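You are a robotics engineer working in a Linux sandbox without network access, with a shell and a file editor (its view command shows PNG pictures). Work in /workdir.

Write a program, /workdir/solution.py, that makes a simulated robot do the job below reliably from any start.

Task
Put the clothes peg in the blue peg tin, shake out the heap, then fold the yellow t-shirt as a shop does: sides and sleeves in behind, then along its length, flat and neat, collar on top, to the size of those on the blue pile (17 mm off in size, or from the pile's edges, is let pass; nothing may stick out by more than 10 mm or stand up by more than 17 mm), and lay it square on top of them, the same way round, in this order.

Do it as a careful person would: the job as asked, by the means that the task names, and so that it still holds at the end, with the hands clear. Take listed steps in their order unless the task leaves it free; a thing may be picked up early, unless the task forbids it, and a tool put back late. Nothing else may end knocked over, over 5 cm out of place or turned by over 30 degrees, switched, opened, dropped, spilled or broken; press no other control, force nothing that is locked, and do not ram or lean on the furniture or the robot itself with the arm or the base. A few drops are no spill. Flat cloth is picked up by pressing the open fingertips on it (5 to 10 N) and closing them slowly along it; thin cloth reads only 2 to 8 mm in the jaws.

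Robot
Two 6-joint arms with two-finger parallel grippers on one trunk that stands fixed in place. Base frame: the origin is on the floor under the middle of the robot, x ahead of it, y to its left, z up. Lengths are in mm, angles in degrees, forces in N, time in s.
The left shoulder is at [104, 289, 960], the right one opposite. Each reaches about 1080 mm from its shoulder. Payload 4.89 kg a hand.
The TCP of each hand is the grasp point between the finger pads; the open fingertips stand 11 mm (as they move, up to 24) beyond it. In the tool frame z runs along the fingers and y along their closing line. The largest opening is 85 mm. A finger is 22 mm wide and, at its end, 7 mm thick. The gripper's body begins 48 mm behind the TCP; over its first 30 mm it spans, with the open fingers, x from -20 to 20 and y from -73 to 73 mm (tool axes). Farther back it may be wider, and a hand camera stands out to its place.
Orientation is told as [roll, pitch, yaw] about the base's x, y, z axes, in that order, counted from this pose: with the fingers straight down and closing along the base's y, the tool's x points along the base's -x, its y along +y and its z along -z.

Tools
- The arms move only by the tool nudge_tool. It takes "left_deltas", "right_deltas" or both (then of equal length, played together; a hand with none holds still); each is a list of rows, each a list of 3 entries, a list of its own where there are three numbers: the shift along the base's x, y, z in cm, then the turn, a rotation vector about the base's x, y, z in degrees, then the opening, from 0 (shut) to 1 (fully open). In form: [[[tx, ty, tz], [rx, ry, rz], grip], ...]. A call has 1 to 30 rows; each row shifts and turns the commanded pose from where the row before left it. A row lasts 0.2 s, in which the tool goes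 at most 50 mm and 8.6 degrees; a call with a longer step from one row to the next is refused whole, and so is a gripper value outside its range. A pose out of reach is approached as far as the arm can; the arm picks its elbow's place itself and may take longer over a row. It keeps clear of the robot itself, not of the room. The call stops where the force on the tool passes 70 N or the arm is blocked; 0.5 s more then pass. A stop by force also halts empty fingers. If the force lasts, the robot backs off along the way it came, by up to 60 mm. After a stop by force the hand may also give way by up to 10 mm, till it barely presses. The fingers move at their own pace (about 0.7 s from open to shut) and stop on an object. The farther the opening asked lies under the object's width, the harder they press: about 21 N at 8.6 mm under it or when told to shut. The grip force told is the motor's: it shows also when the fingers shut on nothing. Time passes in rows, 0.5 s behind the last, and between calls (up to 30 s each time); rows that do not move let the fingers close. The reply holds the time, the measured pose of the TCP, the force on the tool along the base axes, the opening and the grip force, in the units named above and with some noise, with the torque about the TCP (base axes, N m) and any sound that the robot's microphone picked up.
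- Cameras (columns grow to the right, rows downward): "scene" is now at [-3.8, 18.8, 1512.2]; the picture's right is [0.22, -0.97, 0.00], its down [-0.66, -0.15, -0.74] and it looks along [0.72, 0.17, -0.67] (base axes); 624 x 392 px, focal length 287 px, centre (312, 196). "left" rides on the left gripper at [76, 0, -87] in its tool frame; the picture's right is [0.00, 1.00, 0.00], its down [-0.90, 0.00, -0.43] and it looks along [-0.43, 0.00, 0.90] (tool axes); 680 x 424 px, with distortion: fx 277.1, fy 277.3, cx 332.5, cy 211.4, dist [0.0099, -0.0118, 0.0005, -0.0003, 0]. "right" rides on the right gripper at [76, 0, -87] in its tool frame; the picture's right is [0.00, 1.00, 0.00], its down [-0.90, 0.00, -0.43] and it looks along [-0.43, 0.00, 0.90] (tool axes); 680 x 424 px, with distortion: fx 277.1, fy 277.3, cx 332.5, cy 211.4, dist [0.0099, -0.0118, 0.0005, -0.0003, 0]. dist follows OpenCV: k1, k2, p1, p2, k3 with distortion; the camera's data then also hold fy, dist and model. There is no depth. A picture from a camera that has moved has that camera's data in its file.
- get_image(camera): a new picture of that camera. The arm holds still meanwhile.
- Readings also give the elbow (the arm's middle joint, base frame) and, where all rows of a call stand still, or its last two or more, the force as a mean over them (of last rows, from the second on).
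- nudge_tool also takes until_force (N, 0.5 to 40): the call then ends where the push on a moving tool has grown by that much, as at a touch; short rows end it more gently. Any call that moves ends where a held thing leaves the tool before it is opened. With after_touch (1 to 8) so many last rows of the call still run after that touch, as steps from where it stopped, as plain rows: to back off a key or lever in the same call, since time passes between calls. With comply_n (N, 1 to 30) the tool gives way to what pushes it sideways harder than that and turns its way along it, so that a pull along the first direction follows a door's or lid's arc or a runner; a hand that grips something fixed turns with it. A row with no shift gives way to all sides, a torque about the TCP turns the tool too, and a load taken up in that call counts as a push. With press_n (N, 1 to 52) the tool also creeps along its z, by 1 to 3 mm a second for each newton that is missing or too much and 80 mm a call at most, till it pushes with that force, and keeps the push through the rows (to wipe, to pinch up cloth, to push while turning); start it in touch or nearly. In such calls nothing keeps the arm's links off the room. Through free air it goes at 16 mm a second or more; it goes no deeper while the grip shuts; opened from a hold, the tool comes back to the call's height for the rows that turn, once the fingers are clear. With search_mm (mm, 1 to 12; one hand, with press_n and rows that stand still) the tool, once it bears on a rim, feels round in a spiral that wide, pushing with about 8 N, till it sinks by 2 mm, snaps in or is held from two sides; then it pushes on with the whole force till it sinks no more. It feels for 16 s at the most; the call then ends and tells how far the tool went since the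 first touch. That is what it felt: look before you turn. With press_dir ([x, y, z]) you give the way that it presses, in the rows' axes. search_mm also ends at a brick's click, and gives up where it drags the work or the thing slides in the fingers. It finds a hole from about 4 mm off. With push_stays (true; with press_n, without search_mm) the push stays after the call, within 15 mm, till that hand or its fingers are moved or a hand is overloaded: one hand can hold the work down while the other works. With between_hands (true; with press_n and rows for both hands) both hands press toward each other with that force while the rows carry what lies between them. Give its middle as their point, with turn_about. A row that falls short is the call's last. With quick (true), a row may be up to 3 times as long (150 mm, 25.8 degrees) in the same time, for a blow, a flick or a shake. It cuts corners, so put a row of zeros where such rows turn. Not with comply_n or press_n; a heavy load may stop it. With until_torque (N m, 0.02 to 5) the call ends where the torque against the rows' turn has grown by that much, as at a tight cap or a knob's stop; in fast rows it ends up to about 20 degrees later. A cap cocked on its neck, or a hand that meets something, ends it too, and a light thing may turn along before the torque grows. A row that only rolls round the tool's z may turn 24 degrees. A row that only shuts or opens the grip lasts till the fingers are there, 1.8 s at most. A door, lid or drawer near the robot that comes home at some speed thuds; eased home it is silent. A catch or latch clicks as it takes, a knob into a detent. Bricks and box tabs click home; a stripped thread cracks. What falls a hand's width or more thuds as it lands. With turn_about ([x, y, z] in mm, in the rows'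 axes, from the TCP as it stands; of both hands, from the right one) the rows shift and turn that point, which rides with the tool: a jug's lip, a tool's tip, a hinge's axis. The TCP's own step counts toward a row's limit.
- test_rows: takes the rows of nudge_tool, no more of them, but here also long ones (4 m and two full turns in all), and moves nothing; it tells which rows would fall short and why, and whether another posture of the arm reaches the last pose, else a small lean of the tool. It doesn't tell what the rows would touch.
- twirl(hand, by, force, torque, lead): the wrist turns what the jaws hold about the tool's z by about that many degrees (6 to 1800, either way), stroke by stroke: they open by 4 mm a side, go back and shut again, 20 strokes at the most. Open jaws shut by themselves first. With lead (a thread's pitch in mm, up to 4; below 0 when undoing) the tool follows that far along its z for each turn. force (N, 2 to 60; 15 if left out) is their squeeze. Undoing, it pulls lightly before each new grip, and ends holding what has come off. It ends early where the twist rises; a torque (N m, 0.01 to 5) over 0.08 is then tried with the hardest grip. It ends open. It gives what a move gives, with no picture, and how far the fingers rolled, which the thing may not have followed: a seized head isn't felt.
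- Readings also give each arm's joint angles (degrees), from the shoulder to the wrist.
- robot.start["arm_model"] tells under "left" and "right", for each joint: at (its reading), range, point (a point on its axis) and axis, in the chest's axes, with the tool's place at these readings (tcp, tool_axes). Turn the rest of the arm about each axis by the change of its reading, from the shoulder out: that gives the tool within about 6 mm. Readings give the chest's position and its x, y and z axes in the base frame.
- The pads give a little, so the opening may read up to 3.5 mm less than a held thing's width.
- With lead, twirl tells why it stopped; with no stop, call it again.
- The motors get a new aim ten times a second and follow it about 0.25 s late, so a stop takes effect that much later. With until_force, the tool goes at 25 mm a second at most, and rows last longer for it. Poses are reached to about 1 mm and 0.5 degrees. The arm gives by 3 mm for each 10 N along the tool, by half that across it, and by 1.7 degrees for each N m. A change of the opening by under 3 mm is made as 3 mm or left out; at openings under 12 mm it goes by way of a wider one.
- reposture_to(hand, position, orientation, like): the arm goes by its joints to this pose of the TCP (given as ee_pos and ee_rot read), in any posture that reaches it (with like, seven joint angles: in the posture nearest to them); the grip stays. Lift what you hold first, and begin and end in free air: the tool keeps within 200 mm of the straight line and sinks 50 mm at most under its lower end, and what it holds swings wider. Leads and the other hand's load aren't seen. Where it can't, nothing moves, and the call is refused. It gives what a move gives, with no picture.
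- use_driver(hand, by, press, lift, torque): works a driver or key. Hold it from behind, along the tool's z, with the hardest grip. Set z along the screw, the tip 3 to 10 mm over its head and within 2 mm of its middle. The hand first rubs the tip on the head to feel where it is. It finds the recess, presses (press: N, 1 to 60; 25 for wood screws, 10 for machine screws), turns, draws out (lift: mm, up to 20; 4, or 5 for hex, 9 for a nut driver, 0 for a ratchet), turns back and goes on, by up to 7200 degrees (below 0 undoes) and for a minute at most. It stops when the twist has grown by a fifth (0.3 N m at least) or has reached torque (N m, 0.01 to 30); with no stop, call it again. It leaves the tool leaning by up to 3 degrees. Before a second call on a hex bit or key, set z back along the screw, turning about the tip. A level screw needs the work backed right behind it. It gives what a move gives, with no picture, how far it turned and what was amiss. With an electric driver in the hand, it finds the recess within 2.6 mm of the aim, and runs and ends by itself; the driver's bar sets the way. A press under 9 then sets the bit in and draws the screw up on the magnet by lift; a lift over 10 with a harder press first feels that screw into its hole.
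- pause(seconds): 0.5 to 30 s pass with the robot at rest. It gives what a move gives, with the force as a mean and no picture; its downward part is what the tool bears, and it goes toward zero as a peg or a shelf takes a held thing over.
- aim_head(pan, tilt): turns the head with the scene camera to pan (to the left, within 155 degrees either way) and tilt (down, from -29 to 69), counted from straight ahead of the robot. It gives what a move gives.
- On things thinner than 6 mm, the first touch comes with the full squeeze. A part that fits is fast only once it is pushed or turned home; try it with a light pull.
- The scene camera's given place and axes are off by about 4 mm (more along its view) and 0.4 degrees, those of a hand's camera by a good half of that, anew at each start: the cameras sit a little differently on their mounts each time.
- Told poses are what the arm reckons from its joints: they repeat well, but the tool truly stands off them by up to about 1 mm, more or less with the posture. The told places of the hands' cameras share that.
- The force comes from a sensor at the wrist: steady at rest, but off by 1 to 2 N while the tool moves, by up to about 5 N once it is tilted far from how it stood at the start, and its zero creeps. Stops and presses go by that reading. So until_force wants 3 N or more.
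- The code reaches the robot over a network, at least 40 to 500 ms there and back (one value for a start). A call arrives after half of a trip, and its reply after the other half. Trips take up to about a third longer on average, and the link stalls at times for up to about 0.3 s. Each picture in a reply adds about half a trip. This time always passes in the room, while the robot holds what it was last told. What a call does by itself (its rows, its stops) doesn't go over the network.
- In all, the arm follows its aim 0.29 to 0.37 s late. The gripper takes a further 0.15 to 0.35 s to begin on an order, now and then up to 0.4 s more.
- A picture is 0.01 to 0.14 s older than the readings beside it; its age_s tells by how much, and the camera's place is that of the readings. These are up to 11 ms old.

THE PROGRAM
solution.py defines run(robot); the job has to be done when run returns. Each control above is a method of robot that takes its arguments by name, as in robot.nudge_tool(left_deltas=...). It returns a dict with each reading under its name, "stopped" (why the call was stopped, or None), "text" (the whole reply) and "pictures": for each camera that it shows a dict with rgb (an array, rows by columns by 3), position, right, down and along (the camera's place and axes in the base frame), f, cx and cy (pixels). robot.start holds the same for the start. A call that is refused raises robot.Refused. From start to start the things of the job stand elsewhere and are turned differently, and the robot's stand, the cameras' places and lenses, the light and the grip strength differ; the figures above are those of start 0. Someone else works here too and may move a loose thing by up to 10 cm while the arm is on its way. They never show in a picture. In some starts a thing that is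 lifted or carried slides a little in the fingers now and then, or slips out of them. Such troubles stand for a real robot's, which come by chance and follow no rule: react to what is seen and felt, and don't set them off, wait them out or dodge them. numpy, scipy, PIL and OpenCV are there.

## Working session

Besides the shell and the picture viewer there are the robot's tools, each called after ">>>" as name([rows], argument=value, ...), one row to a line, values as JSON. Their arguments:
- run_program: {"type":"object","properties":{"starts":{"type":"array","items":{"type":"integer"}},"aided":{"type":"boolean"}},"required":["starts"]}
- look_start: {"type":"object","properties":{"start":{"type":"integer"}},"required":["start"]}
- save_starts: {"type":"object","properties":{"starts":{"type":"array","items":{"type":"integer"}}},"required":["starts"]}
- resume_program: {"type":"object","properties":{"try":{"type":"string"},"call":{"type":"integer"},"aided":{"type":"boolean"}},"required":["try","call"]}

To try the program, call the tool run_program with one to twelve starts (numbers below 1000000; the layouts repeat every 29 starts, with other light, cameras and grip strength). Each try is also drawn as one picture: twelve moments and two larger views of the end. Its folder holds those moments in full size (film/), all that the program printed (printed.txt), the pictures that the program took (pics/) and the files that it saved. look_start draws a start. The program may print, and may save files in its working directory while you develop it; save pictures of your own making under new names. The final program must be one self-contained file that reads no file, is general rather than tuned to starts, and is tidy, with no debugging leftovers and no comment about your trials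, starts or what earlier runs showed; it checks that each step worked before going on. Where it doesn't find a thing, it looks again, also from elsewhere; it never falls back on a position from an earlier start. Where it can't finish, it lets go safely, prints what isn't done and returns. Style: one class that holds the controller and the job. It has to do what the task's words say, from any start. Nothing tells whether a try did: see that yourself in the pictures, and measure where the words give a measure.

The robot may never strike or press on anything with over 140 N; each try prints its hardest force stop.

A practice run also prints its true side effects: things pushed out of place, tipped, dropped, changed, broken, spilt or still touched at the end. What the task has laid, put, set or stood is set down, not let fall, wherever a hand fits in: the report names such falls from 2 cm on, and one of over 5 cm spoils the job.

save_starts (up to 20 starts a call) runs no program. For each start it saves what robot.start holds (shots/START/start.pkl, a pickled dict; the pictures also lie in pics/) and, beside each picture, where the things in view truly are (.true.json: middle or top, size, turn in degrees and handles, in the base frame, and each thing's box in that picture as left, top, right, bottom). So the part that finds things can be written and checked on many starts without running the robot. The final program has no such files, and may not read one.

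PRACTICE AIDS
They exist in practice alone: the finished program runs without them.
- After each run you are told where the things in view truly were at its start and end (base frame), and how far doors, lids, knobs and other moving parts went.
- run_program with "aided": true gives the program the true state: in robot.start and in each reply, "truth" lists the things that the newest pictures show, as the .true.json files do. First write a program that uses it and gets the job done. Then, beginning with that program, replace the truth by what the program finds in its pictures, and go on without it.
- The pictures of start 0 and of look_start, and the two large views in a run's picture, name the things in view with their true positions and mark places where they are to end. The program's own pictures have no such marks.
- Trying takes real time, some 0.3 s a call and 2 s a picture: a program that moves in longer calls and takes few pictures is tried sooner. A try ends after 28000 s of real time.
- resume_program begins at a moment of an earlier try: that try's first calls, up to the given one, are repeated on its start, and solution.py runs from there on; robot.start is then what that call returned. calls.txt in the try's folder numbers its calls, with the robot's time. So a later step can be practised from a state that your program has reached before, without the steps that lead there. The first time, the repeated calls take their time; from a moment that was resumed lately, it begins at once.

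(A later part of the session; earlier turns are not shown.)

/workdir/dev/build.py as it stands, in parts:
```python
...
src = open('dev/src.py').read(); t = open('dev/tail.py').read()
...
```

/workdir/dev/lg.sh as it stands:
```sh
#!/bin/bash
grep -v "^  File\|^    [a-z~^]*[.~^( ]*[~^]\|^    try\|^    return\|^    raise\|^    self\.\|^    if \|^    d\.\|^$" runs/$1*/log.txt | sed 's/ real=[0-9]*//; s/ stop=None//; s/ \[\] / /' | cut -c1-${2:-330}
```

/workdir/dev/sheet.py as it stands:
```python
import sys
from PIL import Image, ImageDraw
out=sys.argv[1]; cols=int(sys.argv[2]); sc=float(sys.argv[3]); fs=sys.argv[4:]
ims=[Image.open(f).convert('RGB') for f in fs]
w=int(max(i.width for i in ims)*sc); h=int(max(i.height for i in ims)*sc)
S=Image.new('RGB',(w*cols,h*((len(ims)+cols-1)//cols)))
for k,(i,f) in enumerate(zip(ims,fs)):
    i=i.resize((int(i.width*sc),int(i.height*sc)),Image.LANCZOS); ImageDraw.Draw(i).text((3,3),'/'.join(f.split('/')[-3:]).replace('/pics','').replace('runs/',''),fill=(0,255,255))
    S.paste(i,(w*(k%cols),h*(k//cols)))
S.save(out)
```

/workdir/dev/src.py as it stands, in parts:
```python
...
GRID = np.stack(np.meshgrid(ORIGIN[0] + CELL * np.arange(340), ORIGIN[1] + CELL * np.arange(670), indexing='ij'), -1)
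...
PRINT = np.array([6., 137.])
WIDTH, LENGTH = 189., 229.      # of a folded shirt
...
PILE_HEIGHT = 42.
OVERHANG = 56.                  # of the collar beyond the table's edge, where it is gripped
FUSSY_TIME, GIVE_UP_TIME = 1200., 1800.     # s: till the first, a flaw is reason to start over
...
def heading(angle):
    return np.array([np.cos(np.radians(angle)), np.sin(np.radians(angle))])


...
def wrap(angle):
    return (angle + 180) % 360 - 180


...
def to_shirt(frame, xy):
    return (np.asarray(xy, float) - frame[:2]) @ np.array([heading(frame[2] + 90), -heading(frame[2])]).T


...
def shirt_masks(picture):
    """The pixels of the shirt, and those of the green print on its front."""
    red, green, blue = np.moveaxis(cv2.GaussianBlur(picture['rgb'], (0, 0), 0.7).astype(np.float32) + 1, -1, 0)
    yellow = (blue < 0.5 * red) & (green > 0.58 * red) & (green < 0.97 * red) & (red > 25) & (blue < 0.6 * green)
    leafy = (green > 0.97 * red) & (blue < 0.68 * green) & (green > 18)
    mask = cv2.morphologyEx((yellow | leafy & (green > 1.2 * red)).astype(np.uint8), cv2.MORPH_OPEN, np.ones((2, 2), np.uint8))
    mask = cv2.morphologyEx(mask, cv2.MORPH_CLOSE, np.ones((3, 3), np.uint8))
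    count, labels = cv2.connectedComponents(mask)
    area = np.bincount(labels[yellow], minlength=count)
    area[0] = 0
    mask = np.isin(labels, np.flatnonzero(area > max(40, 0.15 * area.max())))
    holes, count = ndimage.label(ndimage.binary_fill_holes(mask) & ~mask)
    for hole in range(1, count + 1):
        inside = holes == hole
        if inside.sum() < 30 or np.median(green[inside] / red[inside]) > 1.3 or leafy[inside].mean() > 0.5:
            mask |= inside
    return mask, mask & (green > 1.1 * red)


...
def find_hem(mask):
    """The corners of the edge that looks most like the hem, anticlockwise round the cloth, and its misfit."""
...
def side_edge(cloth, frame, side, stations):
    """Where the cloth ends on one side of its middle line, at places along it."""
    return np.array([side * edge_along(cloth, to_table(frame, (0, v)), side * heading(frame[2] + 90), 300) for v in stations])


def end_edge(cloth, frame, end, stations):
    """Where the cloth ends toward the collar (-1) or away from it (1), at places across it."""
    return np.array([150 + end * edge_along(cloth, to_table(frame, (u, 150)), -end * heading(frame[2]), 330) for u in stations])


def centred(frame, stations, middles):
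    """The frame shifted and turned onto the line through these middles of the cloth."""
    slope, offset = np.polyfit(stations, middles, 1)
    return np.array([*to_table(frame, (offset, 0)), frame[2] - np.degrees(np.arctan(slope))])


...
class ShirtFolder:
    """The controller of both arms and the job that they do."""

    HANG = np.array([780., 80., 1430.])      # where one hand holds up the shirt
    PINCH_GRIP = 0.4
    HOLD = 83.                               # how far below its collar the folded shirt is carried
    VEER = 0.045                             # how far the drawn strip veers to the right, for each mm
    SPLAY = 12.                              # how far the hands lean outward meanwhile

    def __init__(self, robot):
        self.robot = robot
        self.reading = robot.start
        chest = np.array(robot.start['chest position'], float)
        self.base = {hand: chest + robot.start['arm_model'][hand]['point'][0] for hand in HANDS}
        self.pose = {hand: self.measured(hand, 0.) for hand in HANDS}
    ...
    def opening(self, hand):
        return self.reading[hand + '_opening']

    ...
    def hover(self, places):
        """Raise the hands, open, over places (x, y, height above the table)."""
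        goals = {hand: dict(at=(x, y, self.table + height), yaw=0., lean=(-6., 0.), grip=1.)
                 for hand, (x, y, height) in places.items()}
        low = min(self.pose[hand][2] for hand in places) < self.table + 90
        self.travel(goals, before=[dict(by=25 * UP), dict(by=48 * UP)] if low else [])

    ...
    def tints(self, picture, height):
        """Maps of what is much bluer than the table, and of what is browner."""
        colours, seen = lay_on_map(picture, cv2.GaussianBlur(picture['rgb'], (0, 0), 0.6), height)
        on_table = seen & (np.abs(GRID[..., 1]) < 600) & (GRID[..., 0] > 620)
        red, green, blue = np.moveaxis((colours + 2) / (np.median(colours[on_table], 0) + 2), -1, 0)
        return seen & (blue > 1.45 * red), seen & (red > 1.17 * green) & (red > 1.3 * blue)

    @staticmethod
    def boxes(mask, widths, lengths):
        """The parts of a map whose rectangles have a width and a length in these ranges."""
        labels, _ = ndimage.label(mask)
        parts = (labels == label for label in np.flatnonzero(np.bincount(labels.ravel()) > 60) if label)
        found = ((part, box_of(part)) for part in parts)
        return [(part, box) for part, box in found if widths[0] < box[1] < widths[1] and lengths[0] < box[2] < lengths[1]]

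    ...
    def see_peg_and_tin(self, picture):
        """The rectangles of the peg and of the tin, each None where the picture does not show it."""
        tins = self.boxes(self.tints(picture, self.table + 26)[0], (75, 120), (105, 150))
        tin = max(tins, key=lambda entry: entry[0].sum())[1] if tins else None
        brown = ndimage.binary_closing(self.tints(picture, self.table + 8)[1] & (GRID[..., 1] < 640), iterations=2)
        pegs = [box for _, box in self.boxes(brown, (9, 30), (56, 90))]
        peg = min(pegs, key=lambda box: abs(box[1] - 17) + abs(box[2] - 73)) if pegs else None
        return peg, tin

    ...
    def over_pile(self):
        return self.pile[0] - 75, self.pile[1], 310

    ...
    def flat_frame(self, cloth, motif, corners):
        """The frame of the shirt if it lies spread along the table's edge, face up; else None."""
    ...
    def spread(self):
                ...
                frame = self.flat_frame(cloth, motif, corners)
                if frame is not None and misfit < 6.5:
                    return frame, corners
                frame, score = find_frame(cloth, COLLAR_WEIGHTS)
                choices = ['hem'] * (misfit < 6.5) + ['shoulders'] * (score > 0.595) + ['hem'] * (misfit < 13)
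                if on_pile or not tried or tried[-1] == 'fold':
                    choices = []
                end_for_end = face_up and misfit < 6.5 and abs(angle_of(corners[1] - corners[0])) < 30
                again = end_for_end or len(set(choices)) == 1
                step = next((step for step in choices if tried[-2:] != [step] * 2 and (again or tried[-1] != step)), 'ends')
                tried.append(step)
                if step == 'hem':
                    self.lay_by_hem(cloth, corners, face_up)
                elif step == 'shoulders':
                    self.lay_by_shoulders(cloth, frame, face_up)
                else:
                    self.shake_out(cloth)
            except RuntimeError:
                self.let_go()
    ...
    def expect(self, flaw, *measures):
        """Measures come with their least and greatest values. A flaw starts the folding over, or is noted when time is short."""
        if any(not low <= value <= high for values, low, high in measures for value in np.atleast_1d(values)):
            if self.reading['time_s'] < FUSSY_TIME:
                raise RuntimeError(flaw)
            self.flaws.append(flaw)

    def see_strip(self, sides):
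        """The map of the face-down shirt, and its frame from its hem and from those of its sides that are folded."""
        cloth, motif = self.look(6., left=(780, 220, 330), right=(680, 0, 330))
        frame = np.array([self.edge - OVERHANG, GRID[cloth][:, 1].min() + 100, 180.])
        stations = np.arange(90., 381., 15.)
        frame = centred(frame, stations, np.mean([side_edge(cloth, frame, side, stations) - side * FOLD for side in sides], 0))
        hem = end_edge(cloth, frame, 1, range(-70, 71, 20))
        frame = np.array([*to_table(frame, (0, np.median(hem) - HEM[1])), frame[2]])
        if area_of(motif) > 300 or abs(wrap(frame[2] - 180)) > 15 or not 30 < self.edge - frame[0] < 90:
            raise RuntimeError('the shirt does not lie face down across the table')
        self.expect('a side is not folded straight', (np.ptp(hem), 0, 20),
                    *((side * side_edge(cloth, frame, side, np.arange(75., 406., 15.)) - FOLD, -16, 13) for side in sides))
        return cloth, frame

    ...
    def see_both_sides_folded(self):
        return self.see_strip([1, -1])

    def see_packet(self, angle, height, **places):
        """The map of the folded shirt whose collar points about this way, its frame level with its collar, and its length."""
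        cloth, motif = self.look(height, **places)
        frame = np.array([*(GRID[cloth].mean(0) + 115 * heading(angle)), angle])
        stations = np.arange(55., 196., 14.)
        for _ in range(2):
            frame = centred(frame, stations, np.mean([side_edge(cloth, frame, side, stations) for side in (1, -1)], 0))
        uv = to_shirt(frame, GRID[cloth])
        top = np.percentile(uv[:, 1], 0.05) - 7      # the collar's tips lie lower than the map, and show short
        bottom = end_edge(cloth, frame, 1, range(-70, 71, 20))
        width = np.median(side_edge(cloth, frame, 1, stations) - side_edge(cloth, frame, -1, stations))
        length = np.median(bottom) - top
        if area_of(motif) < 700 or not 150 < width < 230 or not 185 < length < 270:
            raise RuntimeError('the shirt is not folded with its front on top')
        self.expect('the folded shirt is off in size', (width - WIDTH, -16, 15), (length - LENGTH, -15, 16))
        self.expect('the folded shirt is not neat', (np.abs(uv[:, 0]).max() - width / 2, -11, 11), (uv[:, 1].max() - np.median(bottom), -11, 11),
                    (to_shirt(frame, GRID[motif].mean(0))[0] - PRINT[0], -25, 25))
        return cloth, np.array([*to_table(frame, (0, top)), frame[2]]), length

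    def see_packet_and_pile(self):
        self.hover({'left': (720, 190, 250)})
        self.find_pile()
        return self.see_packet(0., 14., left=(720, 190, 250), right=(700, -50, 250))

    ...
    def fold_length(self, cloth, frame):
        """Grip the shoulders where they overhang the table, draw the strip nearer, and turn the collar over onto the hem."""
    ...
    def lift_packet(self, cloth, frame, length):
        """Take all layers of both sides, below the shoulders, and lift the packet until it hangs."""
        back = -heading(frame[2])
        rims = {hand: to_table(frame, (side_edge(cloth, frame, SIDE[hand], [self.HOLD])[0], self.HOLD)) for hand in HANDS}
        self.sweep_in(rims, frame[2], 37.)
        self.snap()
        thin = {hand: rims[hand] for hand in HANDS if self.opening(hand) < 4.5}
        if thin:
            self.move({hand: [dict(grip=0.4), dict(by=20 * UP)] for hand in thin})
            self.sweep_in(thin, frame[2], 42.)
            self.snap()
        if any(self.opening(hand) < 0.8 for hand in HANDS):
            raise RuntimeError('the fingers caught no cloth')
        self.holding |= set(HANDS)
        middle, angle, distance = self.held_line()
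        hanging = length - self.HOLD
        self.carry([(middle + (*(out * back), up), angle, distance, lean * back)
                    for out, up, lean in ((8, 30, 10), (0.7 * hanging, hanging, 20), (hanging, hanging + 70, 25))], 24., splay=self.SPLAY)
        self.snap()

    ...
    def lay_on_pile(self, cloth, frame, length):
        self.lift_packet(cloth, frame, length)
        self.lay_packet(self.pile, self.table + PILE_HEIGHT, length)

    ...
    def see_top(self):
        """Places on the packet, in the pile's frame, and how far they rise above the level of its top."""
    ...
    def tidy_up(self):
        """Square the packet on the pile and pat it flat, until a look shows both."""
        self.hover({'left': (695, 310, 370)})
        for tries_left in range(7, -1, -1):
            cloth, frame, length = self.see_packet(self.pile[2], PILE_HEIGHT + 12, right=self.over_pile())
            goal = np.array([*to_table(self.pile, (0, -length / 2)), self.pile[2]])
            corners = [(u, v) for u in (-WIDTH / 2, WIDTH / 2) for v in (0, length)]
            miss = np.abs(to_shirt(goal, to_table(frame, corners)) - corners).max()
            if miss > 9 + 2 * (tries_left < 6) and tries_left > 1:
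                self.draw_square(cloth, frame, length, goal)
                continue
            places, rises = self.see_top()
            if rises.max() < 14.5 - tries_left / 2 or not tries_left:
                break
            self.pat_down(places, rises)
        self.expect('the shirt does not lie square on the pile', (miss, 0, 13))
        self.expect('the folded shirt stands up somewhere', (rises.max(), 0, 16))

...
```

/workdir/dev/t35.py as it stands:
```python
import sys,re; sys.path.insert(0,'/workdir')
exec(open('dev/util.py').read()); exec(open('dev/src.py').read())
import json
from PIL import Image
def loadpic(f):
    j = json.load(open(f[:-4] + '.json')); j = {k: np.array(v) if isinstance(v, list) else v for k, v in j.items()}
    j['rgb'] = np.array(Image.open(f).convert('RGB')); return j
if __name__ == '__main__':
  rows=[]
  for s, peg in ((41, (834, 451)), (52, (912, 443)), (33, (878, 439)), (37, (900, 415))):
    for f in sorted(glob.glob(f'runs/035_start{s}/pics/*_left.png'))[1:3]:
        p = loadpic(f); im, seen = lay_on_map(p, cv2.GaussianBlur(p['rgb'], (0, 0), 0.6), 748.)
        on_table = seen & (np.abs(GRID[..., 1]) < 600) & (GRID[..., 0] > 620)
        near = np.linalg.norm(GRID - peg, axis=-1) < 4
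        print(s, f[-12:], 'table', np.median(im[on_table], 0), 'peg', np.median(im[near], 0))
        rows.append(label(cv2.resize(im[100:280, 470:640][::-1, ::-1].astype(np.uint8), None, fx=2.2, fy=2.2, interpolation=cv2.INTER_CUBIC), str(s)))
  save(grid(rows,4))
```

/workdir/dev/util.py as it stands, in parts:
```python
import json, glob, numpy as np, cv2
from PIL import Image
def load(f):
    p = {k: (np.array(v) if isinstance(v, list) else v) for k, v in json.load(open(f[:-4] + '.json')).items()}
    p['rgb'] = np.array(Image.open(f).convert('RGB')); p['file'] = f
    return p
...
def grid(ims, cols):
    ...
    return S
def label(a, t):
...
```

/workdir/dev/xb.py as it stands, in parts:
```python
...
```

View /workdir/dev/v.png

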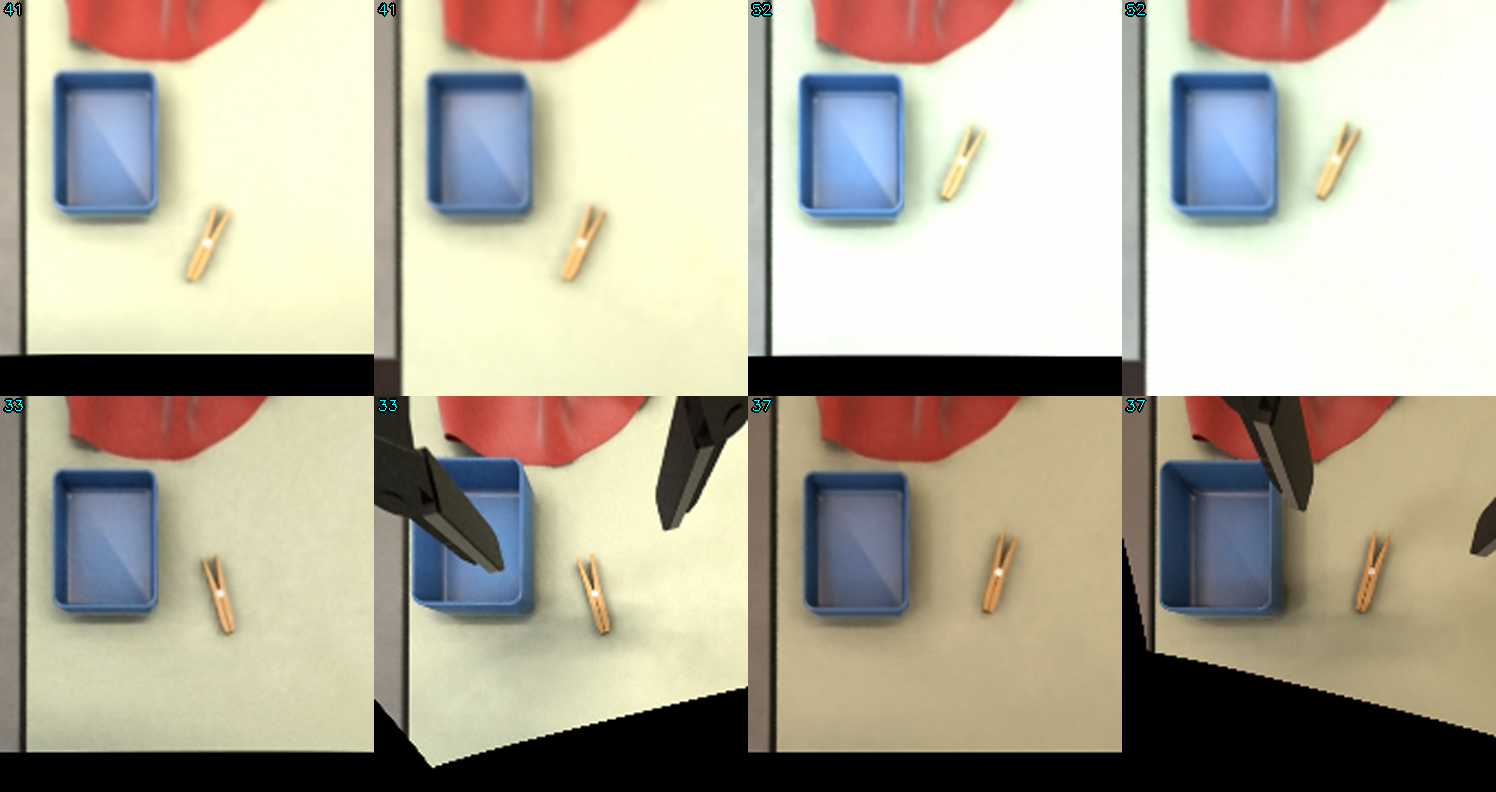

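```bash
cd /workdir && python - <<'E'
s = open('dev/src.py').read()
def rep(a, b):
    global s
    assert s.count(a) == 1, a
    s = s.replace(a, b)
rep('''        """Maps of what is much bluer than the table, and of what is browner."""''', '''        """Maps of what is much bluer than the table, of what is browner, and of what is so if the picture is too bright."""''')
rep('''        return seen & (blue > 1.45 * red), seen & (red > 1.17 * green) & (red > 1.3 * blue)
''', '''        return (seen & (blue > 1.45 * red), on_table & (red > 1.17 * green) & (red > 1.3 * blue),
                on_table & (red > 1.04 * green) & (red > 1.22 * blue))
''')
rep('''(np.abs(GRID[..., 1]) < 600) & (GRID[..., 0] > 620)''', '''(np.abs(GRID[..., 1]) < 620) & (GRID[..., 0] > 610)''')
rep('''        brown = ndimage.binary_closing(self.tints(picture, self.table + 8)[1] & (GRID[..., 1] < 640), iterations=2)
        pegs = [box for _, box in self.boxes(brown, (9, 30), (56, 90))]
''', '''        pegs = [box for brown in self.tints(picture, self.table + 8)[1:]
                for _, box in self.boxes(ndimage.binary_closing(brown, np.ones((3, 3)), 2), (9, 25), (58, 84))]
''')
rep('''    yellow = (blue < 0.5 * red)''', '''    red = np.where(red > 245, np.maximum(red, green / 0.85), red)      # a bright picture clips the red first
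    yellow = (blue < 0.5 * red)''')
open('dev/src.py', 'w').write(s)
E
cat > dev/t36.py <<'E'
exec(open('dev/t35.py').read().split("if __name__")[0])
d0 = ShirtFolder.__new__(ShirtFolder); d0.table = 740.
for d in sorted(glob.glob('runs/0[23][256]_start*')):
    if not glob.glob(d + '/log.txt') or 'stow_peg' not in open(d + '/log.txt').read(): continue
    old = [eval(x)[0] for x in re.findall(r'see_peg_and_tin -> (.*)', open(d + '/log.txt').read())]
    out = []
    for f, o in zip(sorted(glob.glob(d + '/pics/*_left.png'))[1:], old):
        peg, tin = d0.see_peg_and_tin(loadpic(f))
        if peg is not None and o is not None and np.linalg.norm(peg[0] - o[0]) < 2.5 and abs(wrap(2 * (peg[3] - o[3]))) < 12: out.append('=')
        else: out.append('%s>%s' % (o and [round(x) for x in (*o[0], *o[1:])], peg and [round(x) for x in (*peg[0], *peg[1:])]))
    print(d[5:], *out)
E
python dev/t36.py | cut -c1-420
```

```text
026_start0 = = =
026_start1 = = =
026_start11 = = =
026_start12 = = =
026_start15 = = =
026_start2 = = =
026_start21 = = =
026_start3 = = =
026_start5 = = =
026_start6 = = =
026_start7 = = =
026_start8 = = =
032_start1 = = =
032_start10 = = =
032_start15 = = =
032_start17 = = =
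032_start18 = = =
032_start19 = = = = =
032_start20 = = =
032_start22 = = =
032_start23 = = =
032_start25 = = =
032_start27 = = =
032_start3 = = =
035_start29 = = =
035_start30 = = =
035_start33 = = =
035_start34 = = = = =
035_start35 None>[863, 430, 17, 71, 180] None>[861, 429, 15, 71, 0] = = =
035_start36 = = =
035_start37 = = =
035_start38 = = =
035_start40 = = =
035_start41 None>[837, 451, 16, 71, 155] None>[836, 450, 17, 72, 155] None>[834, 452, 17, 72, 155] = [843, 127, 30, 88, 126]>[837, 450, 16, 74, 155] None>None None>[837, 452, 16, 71, 155] None>[836, 450, 18, 71, 157] None>[834, 451, 18, 71, 158] = = =
035_start44 = = =
035_start52 None>[910, 446, 15, 71, 153] None>[911, 445, 17, 71, 155] [581, 288, 15, 77, 90]>[909, 444, 18, 74, 156] None>None None>[911, 445, 16, 73, 153] None>[911, 445, 17, 72, 153] = = = = =
```

```bash
cd /workdir && cat > dev/t37.py <<'E'
import sys,re; sys.path.insert(0,'/workdir')
exec(open('dev/util.py').read()); exec(open('dev/src.py').read())
for d in sorted(glob.glob(f'runs/{sys.argv[1]}_start*')):
    log = open(d + '/log.txt').read()
    truths = [(int(m[1]), eval(m[2])) for m in re.finditer(r"TRUTH (\d+) \{.*?\} (\{.*\})", log)]
    m = re.search(r'pile (\[.*?\])', log)
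    for f in sorted(glob.glob(d + '/look_*.npz')):
        z=np.load(f); st = str(z['stage']); n = int(f[-7:-4]); cloth = z['cloth']
        if not re.search('tidy|draw|pat|lay_on', st) or not m: continue
        if GRID[cloth].mean(0)[1] > -120: continue
        pile = np.array(eval(m[1])); angle = pile[2]
        frame = np.array([*(GRID[cloth].mean(0) + 115 * heading(angle)), angle]); stations = np.arange(55., 196., 14.)
        for _ in range(2):
            frame = centred(frame, stations, np.mean([side_edge(cloth, frame, side, stations) for side in (1, -1)], 0))
        bottom = end_edge(cloth, frame, 1, range(-70, 71, 20))
        st2 = np.arange(55., np.median(bottom) - 18, 8.)
        l, r = side_edge(cloth, frame, 1, st2), -side_edge(cloth, frame, -1, st2); w = np.median(l + r)
        t = [x for k, x in truths if k <= n][-1]
        hem = to_shirt(pile, np.array(t['own_corners'])[:2, :2]).round().astype(int).tolist()
        print(d[5:], n, st[:4], 'w %.0f' % w, 'l %.0f %.0f r %.0f %.0f' % (l.min() - w / 2, l.max() - w / 2, r.min() - w / 2, r.max() - w / 2), 'bottom %.0f' % np.ptp(bottom), 'hem', hem, 'top', t['top_z'] - 782, t['lies_open'])
E
python dev/t37.py '03[256]'
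```

```text
Traceback (most recent call last):
  File "/workdir/dev/t37.py", line 11, in <module>
    pile = np.array(eval(m[1])); angle = pile[2]
                                         ~~~~^^^
IndexError: index 2 is out of bounds for axis 0 with size 0
```

```bash
cd /workdir && sed -i "s/m = re.search(r'pile (\\\\\[.\*?\\\\\])', log)/m = re.search(r'\\\\npile (\\\\[.*?\\\\])', log)/" dev/t37.py && grep -n "m = re" dev/t37.py && python dev/t37.py '03[25]'
```

```text
6:    m = re.search(r'\npile (\[.*?\])', log)
032_start1 127 tidy w 194 l -11 5 r -5 4 bottom 21 hem [[6, 28], [-46, -59]] top 52.0 0.27
032_start10 201 tidy w 202 l -16 6 r -6 10 bottom 6 hem [[-60, 22], [-74, -46]] top 51.0 0.28
032_start15 236 tidy w 170 l -14 42 r -53 32 bottom 160 hem [[178, 196], [152, 141]] top 26.0 0.42
032_start17 109 tidy w 189 l -4 4 r -3 4 bottom 9 hem [[87, -62], [-15, -63]] top 44.0 0.28
032_start17 119 pat_ w 190 l -6 4 r -2 3 bottom 6 hem [[90, -65], [-11, -63]] top 35.0 0.29
032_start17 125 draw w 196 l -8 5 r -2 2 bottom 8 hem [[89, -65], [-16, -63]] top 36.0 0.29
032_start17 135 pat_ w 196 l -8 4 r -3 2 bottom 8 hem [[91, -65], [-14, -63]] top 34.0 0.3
032_start18 215 tidy w 203 l -4 3 r -3 5 bottom 16 hem [[47, -82], [-58, -85]] top 47.0 0.28
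032_start18 224 pat_ w 205 l -8 4 r -4 7 bottom 11 hem [[47, -81], [-58, -85]] top 35.0 0.28
032_start19 134 tidy w 191 l -12 -4 r -72 14 bottom 22 hem [[-9, -26], [-60, -34]] top 69.0 0.22
032_start19 255 tidy w 184 l -2 2 r -4 4 bottom 8 hem [[37, -86], [-2, -73]] top 39.0 0.26
032_start19 265 pat_ w 186 l -2 3 r -3 3 bottom 5 hem [[40, -82], [0, -69]] top 31.0 0.27
032_start19 271 draw w 182 l -5 2 r -6 4 bottom 7 hem [[41, -84], [0, -69]] top 34.0 0.26
032_start19 277 draw w 182 l -6 1 r -7 4 bottom 7 hem [[38, -88], [-1, -71]] top 35.0 0.26
032_start22 148 tidy w 194 l -4 7 r -6 6 bottom 10 hem [[28, -89], [-37, -71]] top 37.0 0.29
032_start22 157 pat_ w 196 l -6 6 r -7 5 bottom 8 hem [[33, -88], [-32, -70]] top 31.0 0.3
032_start22 163 draw w 196 l -7 4 r -6 4 bottom 6 hem [[32, -88], [-36, -71]] top 34.0 0.3
032_start22 172 pat_ w 196 l -8 5 r -5 4 bottom 4 hem [[32, -88], [-36, -71]] top 33.0 0.3
032_start22 181 pat_ w 196 l -8 5 r -5 4 bottom 5 hem [[32, -88], [-36, -71]] top 33.0 0.3
032_start25 171 tidy w 186 l -3 4 r -3 3 bottom 4 hem [[38, -69], [-24, -62]] top 33.0 0.29
032_start25 181 pat_ w 188 l -2 3 r -3 2 bottom 4 hem [[37, -69], [-26, -61]] top 28.0 0.29
032_start25 190 pat_ w 188 l -2 4 r -3 4 bottom 6 hem [[39, -69], [-25, -61]] top 26.0 0.29
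032_start25 199 pat_ w 189 l -2 3 r -2 4 bottom 6 hem [[39, -68], [-24, -60]] top 26.0 0.3
032_start27 236 tidy w 201 l -10 7 r -13 18 bottom 28 hem [[-118, 15], [-85, -50]] top 57.0 0.27
032_start3 111 tidy w 210 l -28 10 r -6 2 bottom 20 hem [[-2, -26], [-55, -47]] top 54.0 0.3
032_start3 229 tidy w 192 l -10 3 r -7 2 bottom 10 hem [[-33, -23], [-34, -59]] top 50.0 0.28
032_start3 238 pat_ w 191 l -9 3 r -6 3 bottom 8 hem [[-36, -20], [-38, -56]] top 36.0 0.29
032_start3 244 draw w 197 l -8 9 r -12 6 bottom 8 hem [[-36, -20], [-36, -56]] top 38.0 0.3
032_start3 254 pat_ w 197 l -13 7 r -11 5 bottom 6 hem [[-36, -20], [-37, -55]] top 33.0 0.31
035_start30 113 tidy w 187 l -2 5 r -4 2 bottom 6 hem [[37, -57], [-23, -63]] top 35.0 0.29
035_start30 123 pat_ w 189 l -2 4 r -2 2 bottom 6 hem [[37, -57], [-22, -62]] top 30.0 0.29
035_start33 122 tidy w 186 l -8 6 r -6 8 bottom 8 hem [[-92, 11], [-61, -43]] top 47.0 0.29
035_start33 128 draw w 190 l -8 5 r -9 13 bottom 8 hem [[-92, 11], [-60, -44]] top 45.0 0.29
035_start34 130 tidy w 204 l -14 3 r -6 2 bottom 14 hem [[10, -26], [-57, -52]] top 50.0 0.3
035_start35 117 tidy w 194 l -8 7 r -3 3 bottom 9 hem [[-103, 25], [-57, -71]] top 51.0 0.27
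035_start35 123 draw w 200 l -9 3 r -10 6 bottom 12 hem [[-103, 24], [-57, -70]] top 52.0 0.28
035_start35 132 pat_ w 202 l -12 3 r -12 6 bottom 14 hem [[-103, 25], [-58, -68]] top 42.0 0.29
035_start35 141 pat_ w 204 l -14 3 r -13 4 bottom 13 hem [[-103, 25], [-59, -68]] top 39.0 0.29
035_start35 151 pat_ w 204 l -16 3 r -14 4 bottom 12 hem [[-103, 25], [-59, -69]] top 38.0 0.29
035_start37 124 tidy w 207 l -15 3 r -37 15 bottom 43 hem [[59, 2], [-51, -48]] top 58.0 0.26
035_start41 140 tidy w 190 l -11 5 r -7 3 bottom 21 hem [[24, 47], [-77, -29]] top 52.0 0.28
```

```bash
cd /workdir && ls runs/035_start33 | grep -v look_ | head; sed -n '1,3p;126,132p' runs/035_start33/calls.txt | cut -c1-330
```

```text
calls.txt
film
film.png
log.txt
pics
printed.txt
solution.py
1 2.3 s nudge_tool
2 2.4 s get_image
3 4.3 s nudge_tool
126 282.6 s nudge_tool
127 284.4 s nudge_tool
128 284.4 s get_image
129 285.5 s nudge_tool
130 286.6 s aim_head
131 289.4 s nudge_tool
132 289.5 s get_image
```

```bash
cd /workdir && python - <<'E'
s = open('dev/src.py').read()
def rep(a, b):
    global s
    assert s.count(a) == 1, a
    s = s.replace(a, b)
rep('OVERHANG = 56. ', 'OVERHANG = 52. ')
rep('''                again = end_for_end or len(set(choices)) == 1
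                step = next((step for step in choices if tried[-2:] != [step] * 2 and (again or tried[-1] != step)), 'ends')
''', '''                in_a_row = 3 if end_for_end else 2 if len(set(choices)) == 1 else 1
                step = next((step for step in choices if tried[-in_a_row:] != [step] * in_a_row), 'ends')
''')
rep('(np.ptp(hem), 0, 20)', '(np.ptp(hem), 0, 28)')
rep('''    def see_packet(self, angle, height, **places):
''', '''    def see_packet(self, angle, height, leeway, **places):
''')
rep('''        width = np.median(side_edge(cloth, frame, 1, stations) - side_edge(cloth, frame, -1, stations))
''', '''        sides = np.array([side * side_edge(cloth, frame, side, stations) for side in (1, -1)])
        width = np.median(sides.sum(0))
''')
rep('''        self.expect('the folded shirt is off in size', (width - WIDTH, -16, 15), (length - LENGTH, -15, 16))
        self.expect('the folded shirt is not neat', (np.abs(uv[:, 0]).max() - width / 2, -11, 11), (uv[:, 1].max() - np.median(bottom), -11, 11),
                    (to_shirt(frame, GRID[motif].mean(0))[0] - PRINT[0], -25, 25))
''', '''        self.expect('the folded shirt is off in size', (np.abs([width - WIDTH, length - LENGTH]), 0, 15 + leeway / 2))
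        self.expect('the folded shirt is not neat', ([np.abs(uv[:, 0]).max() - width / 2, uv[:, 1].max() - np.median(bottom)], -11, 11 + leeway),
                    ([width / 2 - sides.min(), np.ptp(bottom)], 0, 17 + leeway),
                    (abs(to_shirt(frame, GRID[motif].mean(0))[0] - PRINT[0]), 0, 25 + leeway))
''')
rep('self.see_packet(0., 14., left', 'self.see_packet(0., 14., 10., left')
rep('self.see_packet(self.pile[2], PILE_HEIGHT + 12, right', 'self.see_packet(self.pile[2], PILE_HEIGHT + 12, 0., right')
rep('self.opening(hand) < 4.5}', 'self.opening(hand) < self.BOTH_HALVES}')
rep('''    VEER = 0.045 ''', '''    BOTH_HALVES = 4.7                        # least opening of jaws that hold all its layers
    VEER = 0.045 ''')
open('dev/src.py', 'w').write(s)
E
cat > dev/x12.py <<'E'
def exp(d):
    d.edge = 589.1; d.pile = np.array([838.5, -298.8, -3.7]); d.snaps = ()
    global FUSSY_TIME
    FUSSY_TIME = 0
    d.fold_length(*d.see_both_sides_folded())
    seen = d.see_packet_and_pile()
    d.snaps = ('left',)
    real = d.opening; state = []
    def fake(hand):
        import sys
        if sys._getframe(1).f_code.co_name in ('<dictcomp>', 'lift_packet') and hand == 'left' and not state: state.append(1); return 3.
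        return real(hand)
    d.opening = fake
    d.lay_on_pile(*seen)
    d.hover({'left': (695, 310, 370)})
    d.see_packet(d.pile[2], PILE_HEIGHT + 12, 0., right=d.over_pile())
    d.see_top()
    print(d.flaws)
E
python dev/t30.py 035 >/dev/null; python - <<'E'
import re,glob
exec(open('dev/util.py').read()); exec(open('dev/src.py').read())
d0 = ShirtFolder.__new__(ShirtFolder)
for d in sorted(glob.glob('runs/03[25]_start*')):
    out=[]
    for f in sorted(glob.glob(d + '/look_*.npz')):
        z=np.load(f)
        if 'lay_by' not in str(z['stage']): continue
        c, mis = find_hem(z['cloth'])
        out.append(f[-7:-4] + '*' * (d0.flat_frame(z['cloth'], z['motif'], c) is not None and mis < 6.5))
    print(d[5:], *out)
E
python dev/mock.py 2>&1 | tail -8 | cut -c1-200; python dev/xb.py x12; python --version
```

```text
032_start1 053 066 080* 177 191 224 238 250*
032_start10 051 065 078 091* 158* 249 262*
032_start15 091 104 137 150* 163* 176 189*
032_start17 052 065*
032_start18 052 066* 115 128 159 172* 271
032_start19 058 090* 210*
032_start20 053 067* 147 161 174* 187* 269 282
032_start22 053 066 078 092 104*
032_start23 080
032_start25 061 075 088 101* 114* 127*
032_start27 054 068 081* 152 166 179 192* 274 288
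032_start3 054 067* 160 173 185*
035_start29 053 066 078* 090* 103* 116* 129* 141 154* 167*
035_start30 053 066*
035_start33 052 066 079* 166 180 193*
035_start34 059 072 085* 169 182*
035_start35 058 072*
035_start36 052 066* 124 138 170*
035_start37 053 066 080* 162
035_start38 053 066* 079 093* 106 119* 132*
035_start40 076 089 121 133 146*
035_start41 071 084 097* 178 191 205
035_start44 073 085 127 140 153 166* 180*
035_start52 112 161 173*
Done.
0 sim 310 calls 158 cpu 4.6
Done.
1 sim 364 calls 183 cpu 5.3
Done.
2 sim 311 calls 153 cpu 4.6
Done.
3 sim 300 calls 152 cpu 4.2
Python 3.13.15
```

>>> resume_program(try="026_start2", call=99, aided=true)

```text
start 2: the program ran to its end; ended at 277 s after 33 calls; force stops 0; side effects: none; picture: runs/037_start2/film.png
truly, at the start (base frame, mm): clothes peg middle [784.0, 458.0, 745.0], turned -87.0 degrees; peg tin top [920.0, 540.0, 744.0], turned -90.0 degrees; yellow t-shirt middle [813.0, 54.0, 772.0], its own corners (two of the hem, then the upper outer ends) [[734.0, 50.0, 741.0], [806.0, 59.0, 741.0], [862.0, -44.0, 741.0], [758.0, 131.0, 741.0]], the middle of its top edge [897.0, 32.0, 745.0], 20% lying open
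truly, at the end (base frame, mm): clothes peg middle [920.0, 539.0, 749.0], turned -90.0 degrees; peg tin top [920.0, 540.0, 744.0], turned -90.0 degrees; yellow t-shirt middle [821.0, -311.0, 799.0], its own corners (two of the hem, then the upper outer ends) [[798.0, -272.0, 789.0], [880.0, -360.0, 783.0], [825.0, -328.0, 782.0], [795.0, -246.0, 783.0]], the middle of its top edge [950.0, -309.0, 783.0], 29% lying open; folded blue t-shirt middle [841.0, -298.0, 771.0], turned -94.0 degrees; folded blue t-shirt middle [851.0, -299.0, 750.0], turned -97.0 degrees
['the folded shirt is not neat']
```

```bash
cd /workdir; grep -E "^n=|EXPECT|RELIEF|==|TRUTH" runs/037_start2/log.txt | tail -28 | sed 's/stop=None//; s/{.camera.*.top_z./top/' | cut -c1-230; ls runs/037_start2/pics/*.png | tail -10 | xargs -n1 basename | tr '\n' ' '; python dev/sheet.py dev/v.png 3 0.85 $(ls runs/037_start2/pics/*.png | tail -9)
```

```text
== find_pile [] {} t=233
n=10 t=237.6 real=188 rows=[15] []  L [718.3, 189.6, 1013.1] F[-0.4, -0.1, -0.7] o=85.1 R [760.2, -298.0, 1073.2] F[0.4, 0.8, -0.4] o=84.7 
    TRUTH 11 top: 784.0, 'own_corners': [[919.0, 102.0, 750.0], [902.0, 10.0, 746.0], [875.0, 73.0, 748.0], [791.0, 92.0, 757.0]], 'lies_open': 0.3, 'neck': [949.0, 52.0, 742.0]}
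== see_packet [0.0, 14.0, 10.0] {'left': [720, 190, 250], 'right': [700, -50, 250]} t=237
n=12 t=240.5 real=193 rows=[6, 6] []  L [717.6, 189.2, 1013.8] F[-0.3, 0.0, -0.2] o=85.1 R [696.9, -50.1, 1013.2] F[0.3, 0.4, 0.3] o=84.7 
    EXPECT the folded shirt is off in size [(0.74, 7.5)]
    EXPECT the folded shirt is not neat [(-0.03, 2.43), (2.25, 8.5), 16.79]
== lay_on_pile ['#', [955.4, 37.0, 0.4], 229.74] {} t=240
n=15 t=243.3 real=212 rows=[8, 8] []  L [872.8, 122.3, 768.7] F[-2.0, 0.6, 3.7] o=46.4 R [872.4, -49.9, 767.6] F[0.6, -0.3, 2.5] o=46.0 
n=16 t=247.2 real=303 rows=[12, 12] ['press_n', 'press_dir']  L [873.2, 107.9, 768.9] F[-1.4, 2.8, 8.0] o=7.2 R [873.2, -33.2, 769.2] F[2.1, 1.3, 10.4] o=7.6 
    TRUTH 17 top: 784.0, 'own_corners': [[920.0, 96.0, 752.0], [902.0, 13.0, 746.0], [876.0, 71.0, 748.0], [794.0, 91.0, 755.0]], 'lies_open': 0.27, 'neck': [951.0, 51.0, 742.0]}
n=18 t=248.8 real=339 rows=[2] []  L [871.5, 107.0, 784.7] F[-1.1, 0.2, -1.0] o=34.0 R [873.4, -33.3, 769.2] F[1.4, 1.3, 10.4] o=7.6 
n=19 t=250.2 real=368 rows=[4] []  L [870.3, 120.5, 767.2] F[-1.2, 0.1, 2.9] o=51.1 R [873.3, -33.5, 769.3] F[1.8, 1.2, 9.7] o=7.6 
n=20 t=253.3 real=440 rows=[12] ['press_n', 'press_dir']  L [871.7, 103.0, 769.2] F[-0.7, 0.5, 8.0] o=4.4 R [873.3, -33.4, 769.3] F[1.8, 1.4, 10.1] o=7.6 
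    TRUTH 21 top: 785.0, 'own_corners': [[922.0, 86.0, 750.0], [903.0, 13.0, 746.0], [878.0, 65.0, 755.0], [794.0, 89.0, 755.0]], 'lies_open': 0.26, 'neck': [946.0, 42.0, 742.0]}
n=22 t=257.6 real=535 rows=[13, 13] []  L [714.2, 99.5, 978.6] F[-0.8, 0.0, -1.4] o=4.4 R [714.9, -32.4, 977.3] F[1.8, 1.3, 0.2] o=7.2 
n=24 t=264.4 real=637 rows=[29, 29] []  L [863.4, -231.3, 816.1] F[-0.3, -0.5, 0.2] o=4.4 R [855.6, -365.6, 818.7] F[2.0, 1.9, 5.9] o=7.2 
    TRUTH 25 top: 845.0, 'own_corners': [[799.0, -272.0, 789.0], [882.0, -360.0, 783.0], [825.0, -328.0, 782.0], [795.0, -246.0, 782.0]], 'lies_open': 0.25, 'neck': [950.0, -293.0, 798.0]}
n=26 t=268.2 real=689 rows=[8, 8] []  L [866.5, -198.7, 870.5] F[-0.9, 0.2, -1.6] o=25.3 R [851.7, -399.0, 871.6] F[1.9, 2.0, -0.5] o=25.3 
n=27 t=271.5 real=693 rows=[13] []  L [691.8, 309.4, 1131.3] F[-0.2, 0.3, 0.1] o=84.7 R [852.0, -398.6, 871.6] F[1.5, 1.9, 0.5] o=25.3 
== see_packet [-4.67, 54.0, 0.0] {'right': [765.06, -297.92, 310]} t=271
n=28 t=273.2 real=696 rows=[5] []  L [691.8, 309.5, 1130.8] F[-0.9, -0.2, -0.8] o=84.7 R [761.3, -298.1, 1070.2] F[0.3, 0.2, -0.2] o=85.1 
    TRUTH 29 top: 830.0, 'own_corners': [[798.0, -272.0, 789.0], [880.0, -360.0, 783.0], [825.0, -328.0, 782.0], [795.0, -246.0, 783.0]], 'lies_open': 0.29, 'neck': [950.0, -309.0, 783.0]}
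    EXPECT the folded shirt is off in size [(6.1, 7.5)]
    EXPECT the folded shirt is not neat [(5.73, 13.74), (5.25, 17.0), 13.26]
n=30 t=274.5 real=699 rows=[2] []  L [691.4, 309.7, 1131.2] F[0.0, 0.1, 0.6] o=84.7 R [801.8, -352.9, 1033.1] F[0.4, 0.4, 0.2] o=85.1 
n=32 t=276.9 real=703 rows=[3] []  L [691.7, 309.9, 1131.0] F[-0.3, 0.2, -0.1] o=84.7 R [801.3, -243.9, 1032.3] F[0.6, 0.4, 0.1] o=85.1 
    RELIEF med 20 rise 20 sure 0.60
139_right.png 141_left.png 142_right.png 146_left.png 150_left.png 152_left.png 155_left.png 159_right.png 161_right.png 163_right.png 
```

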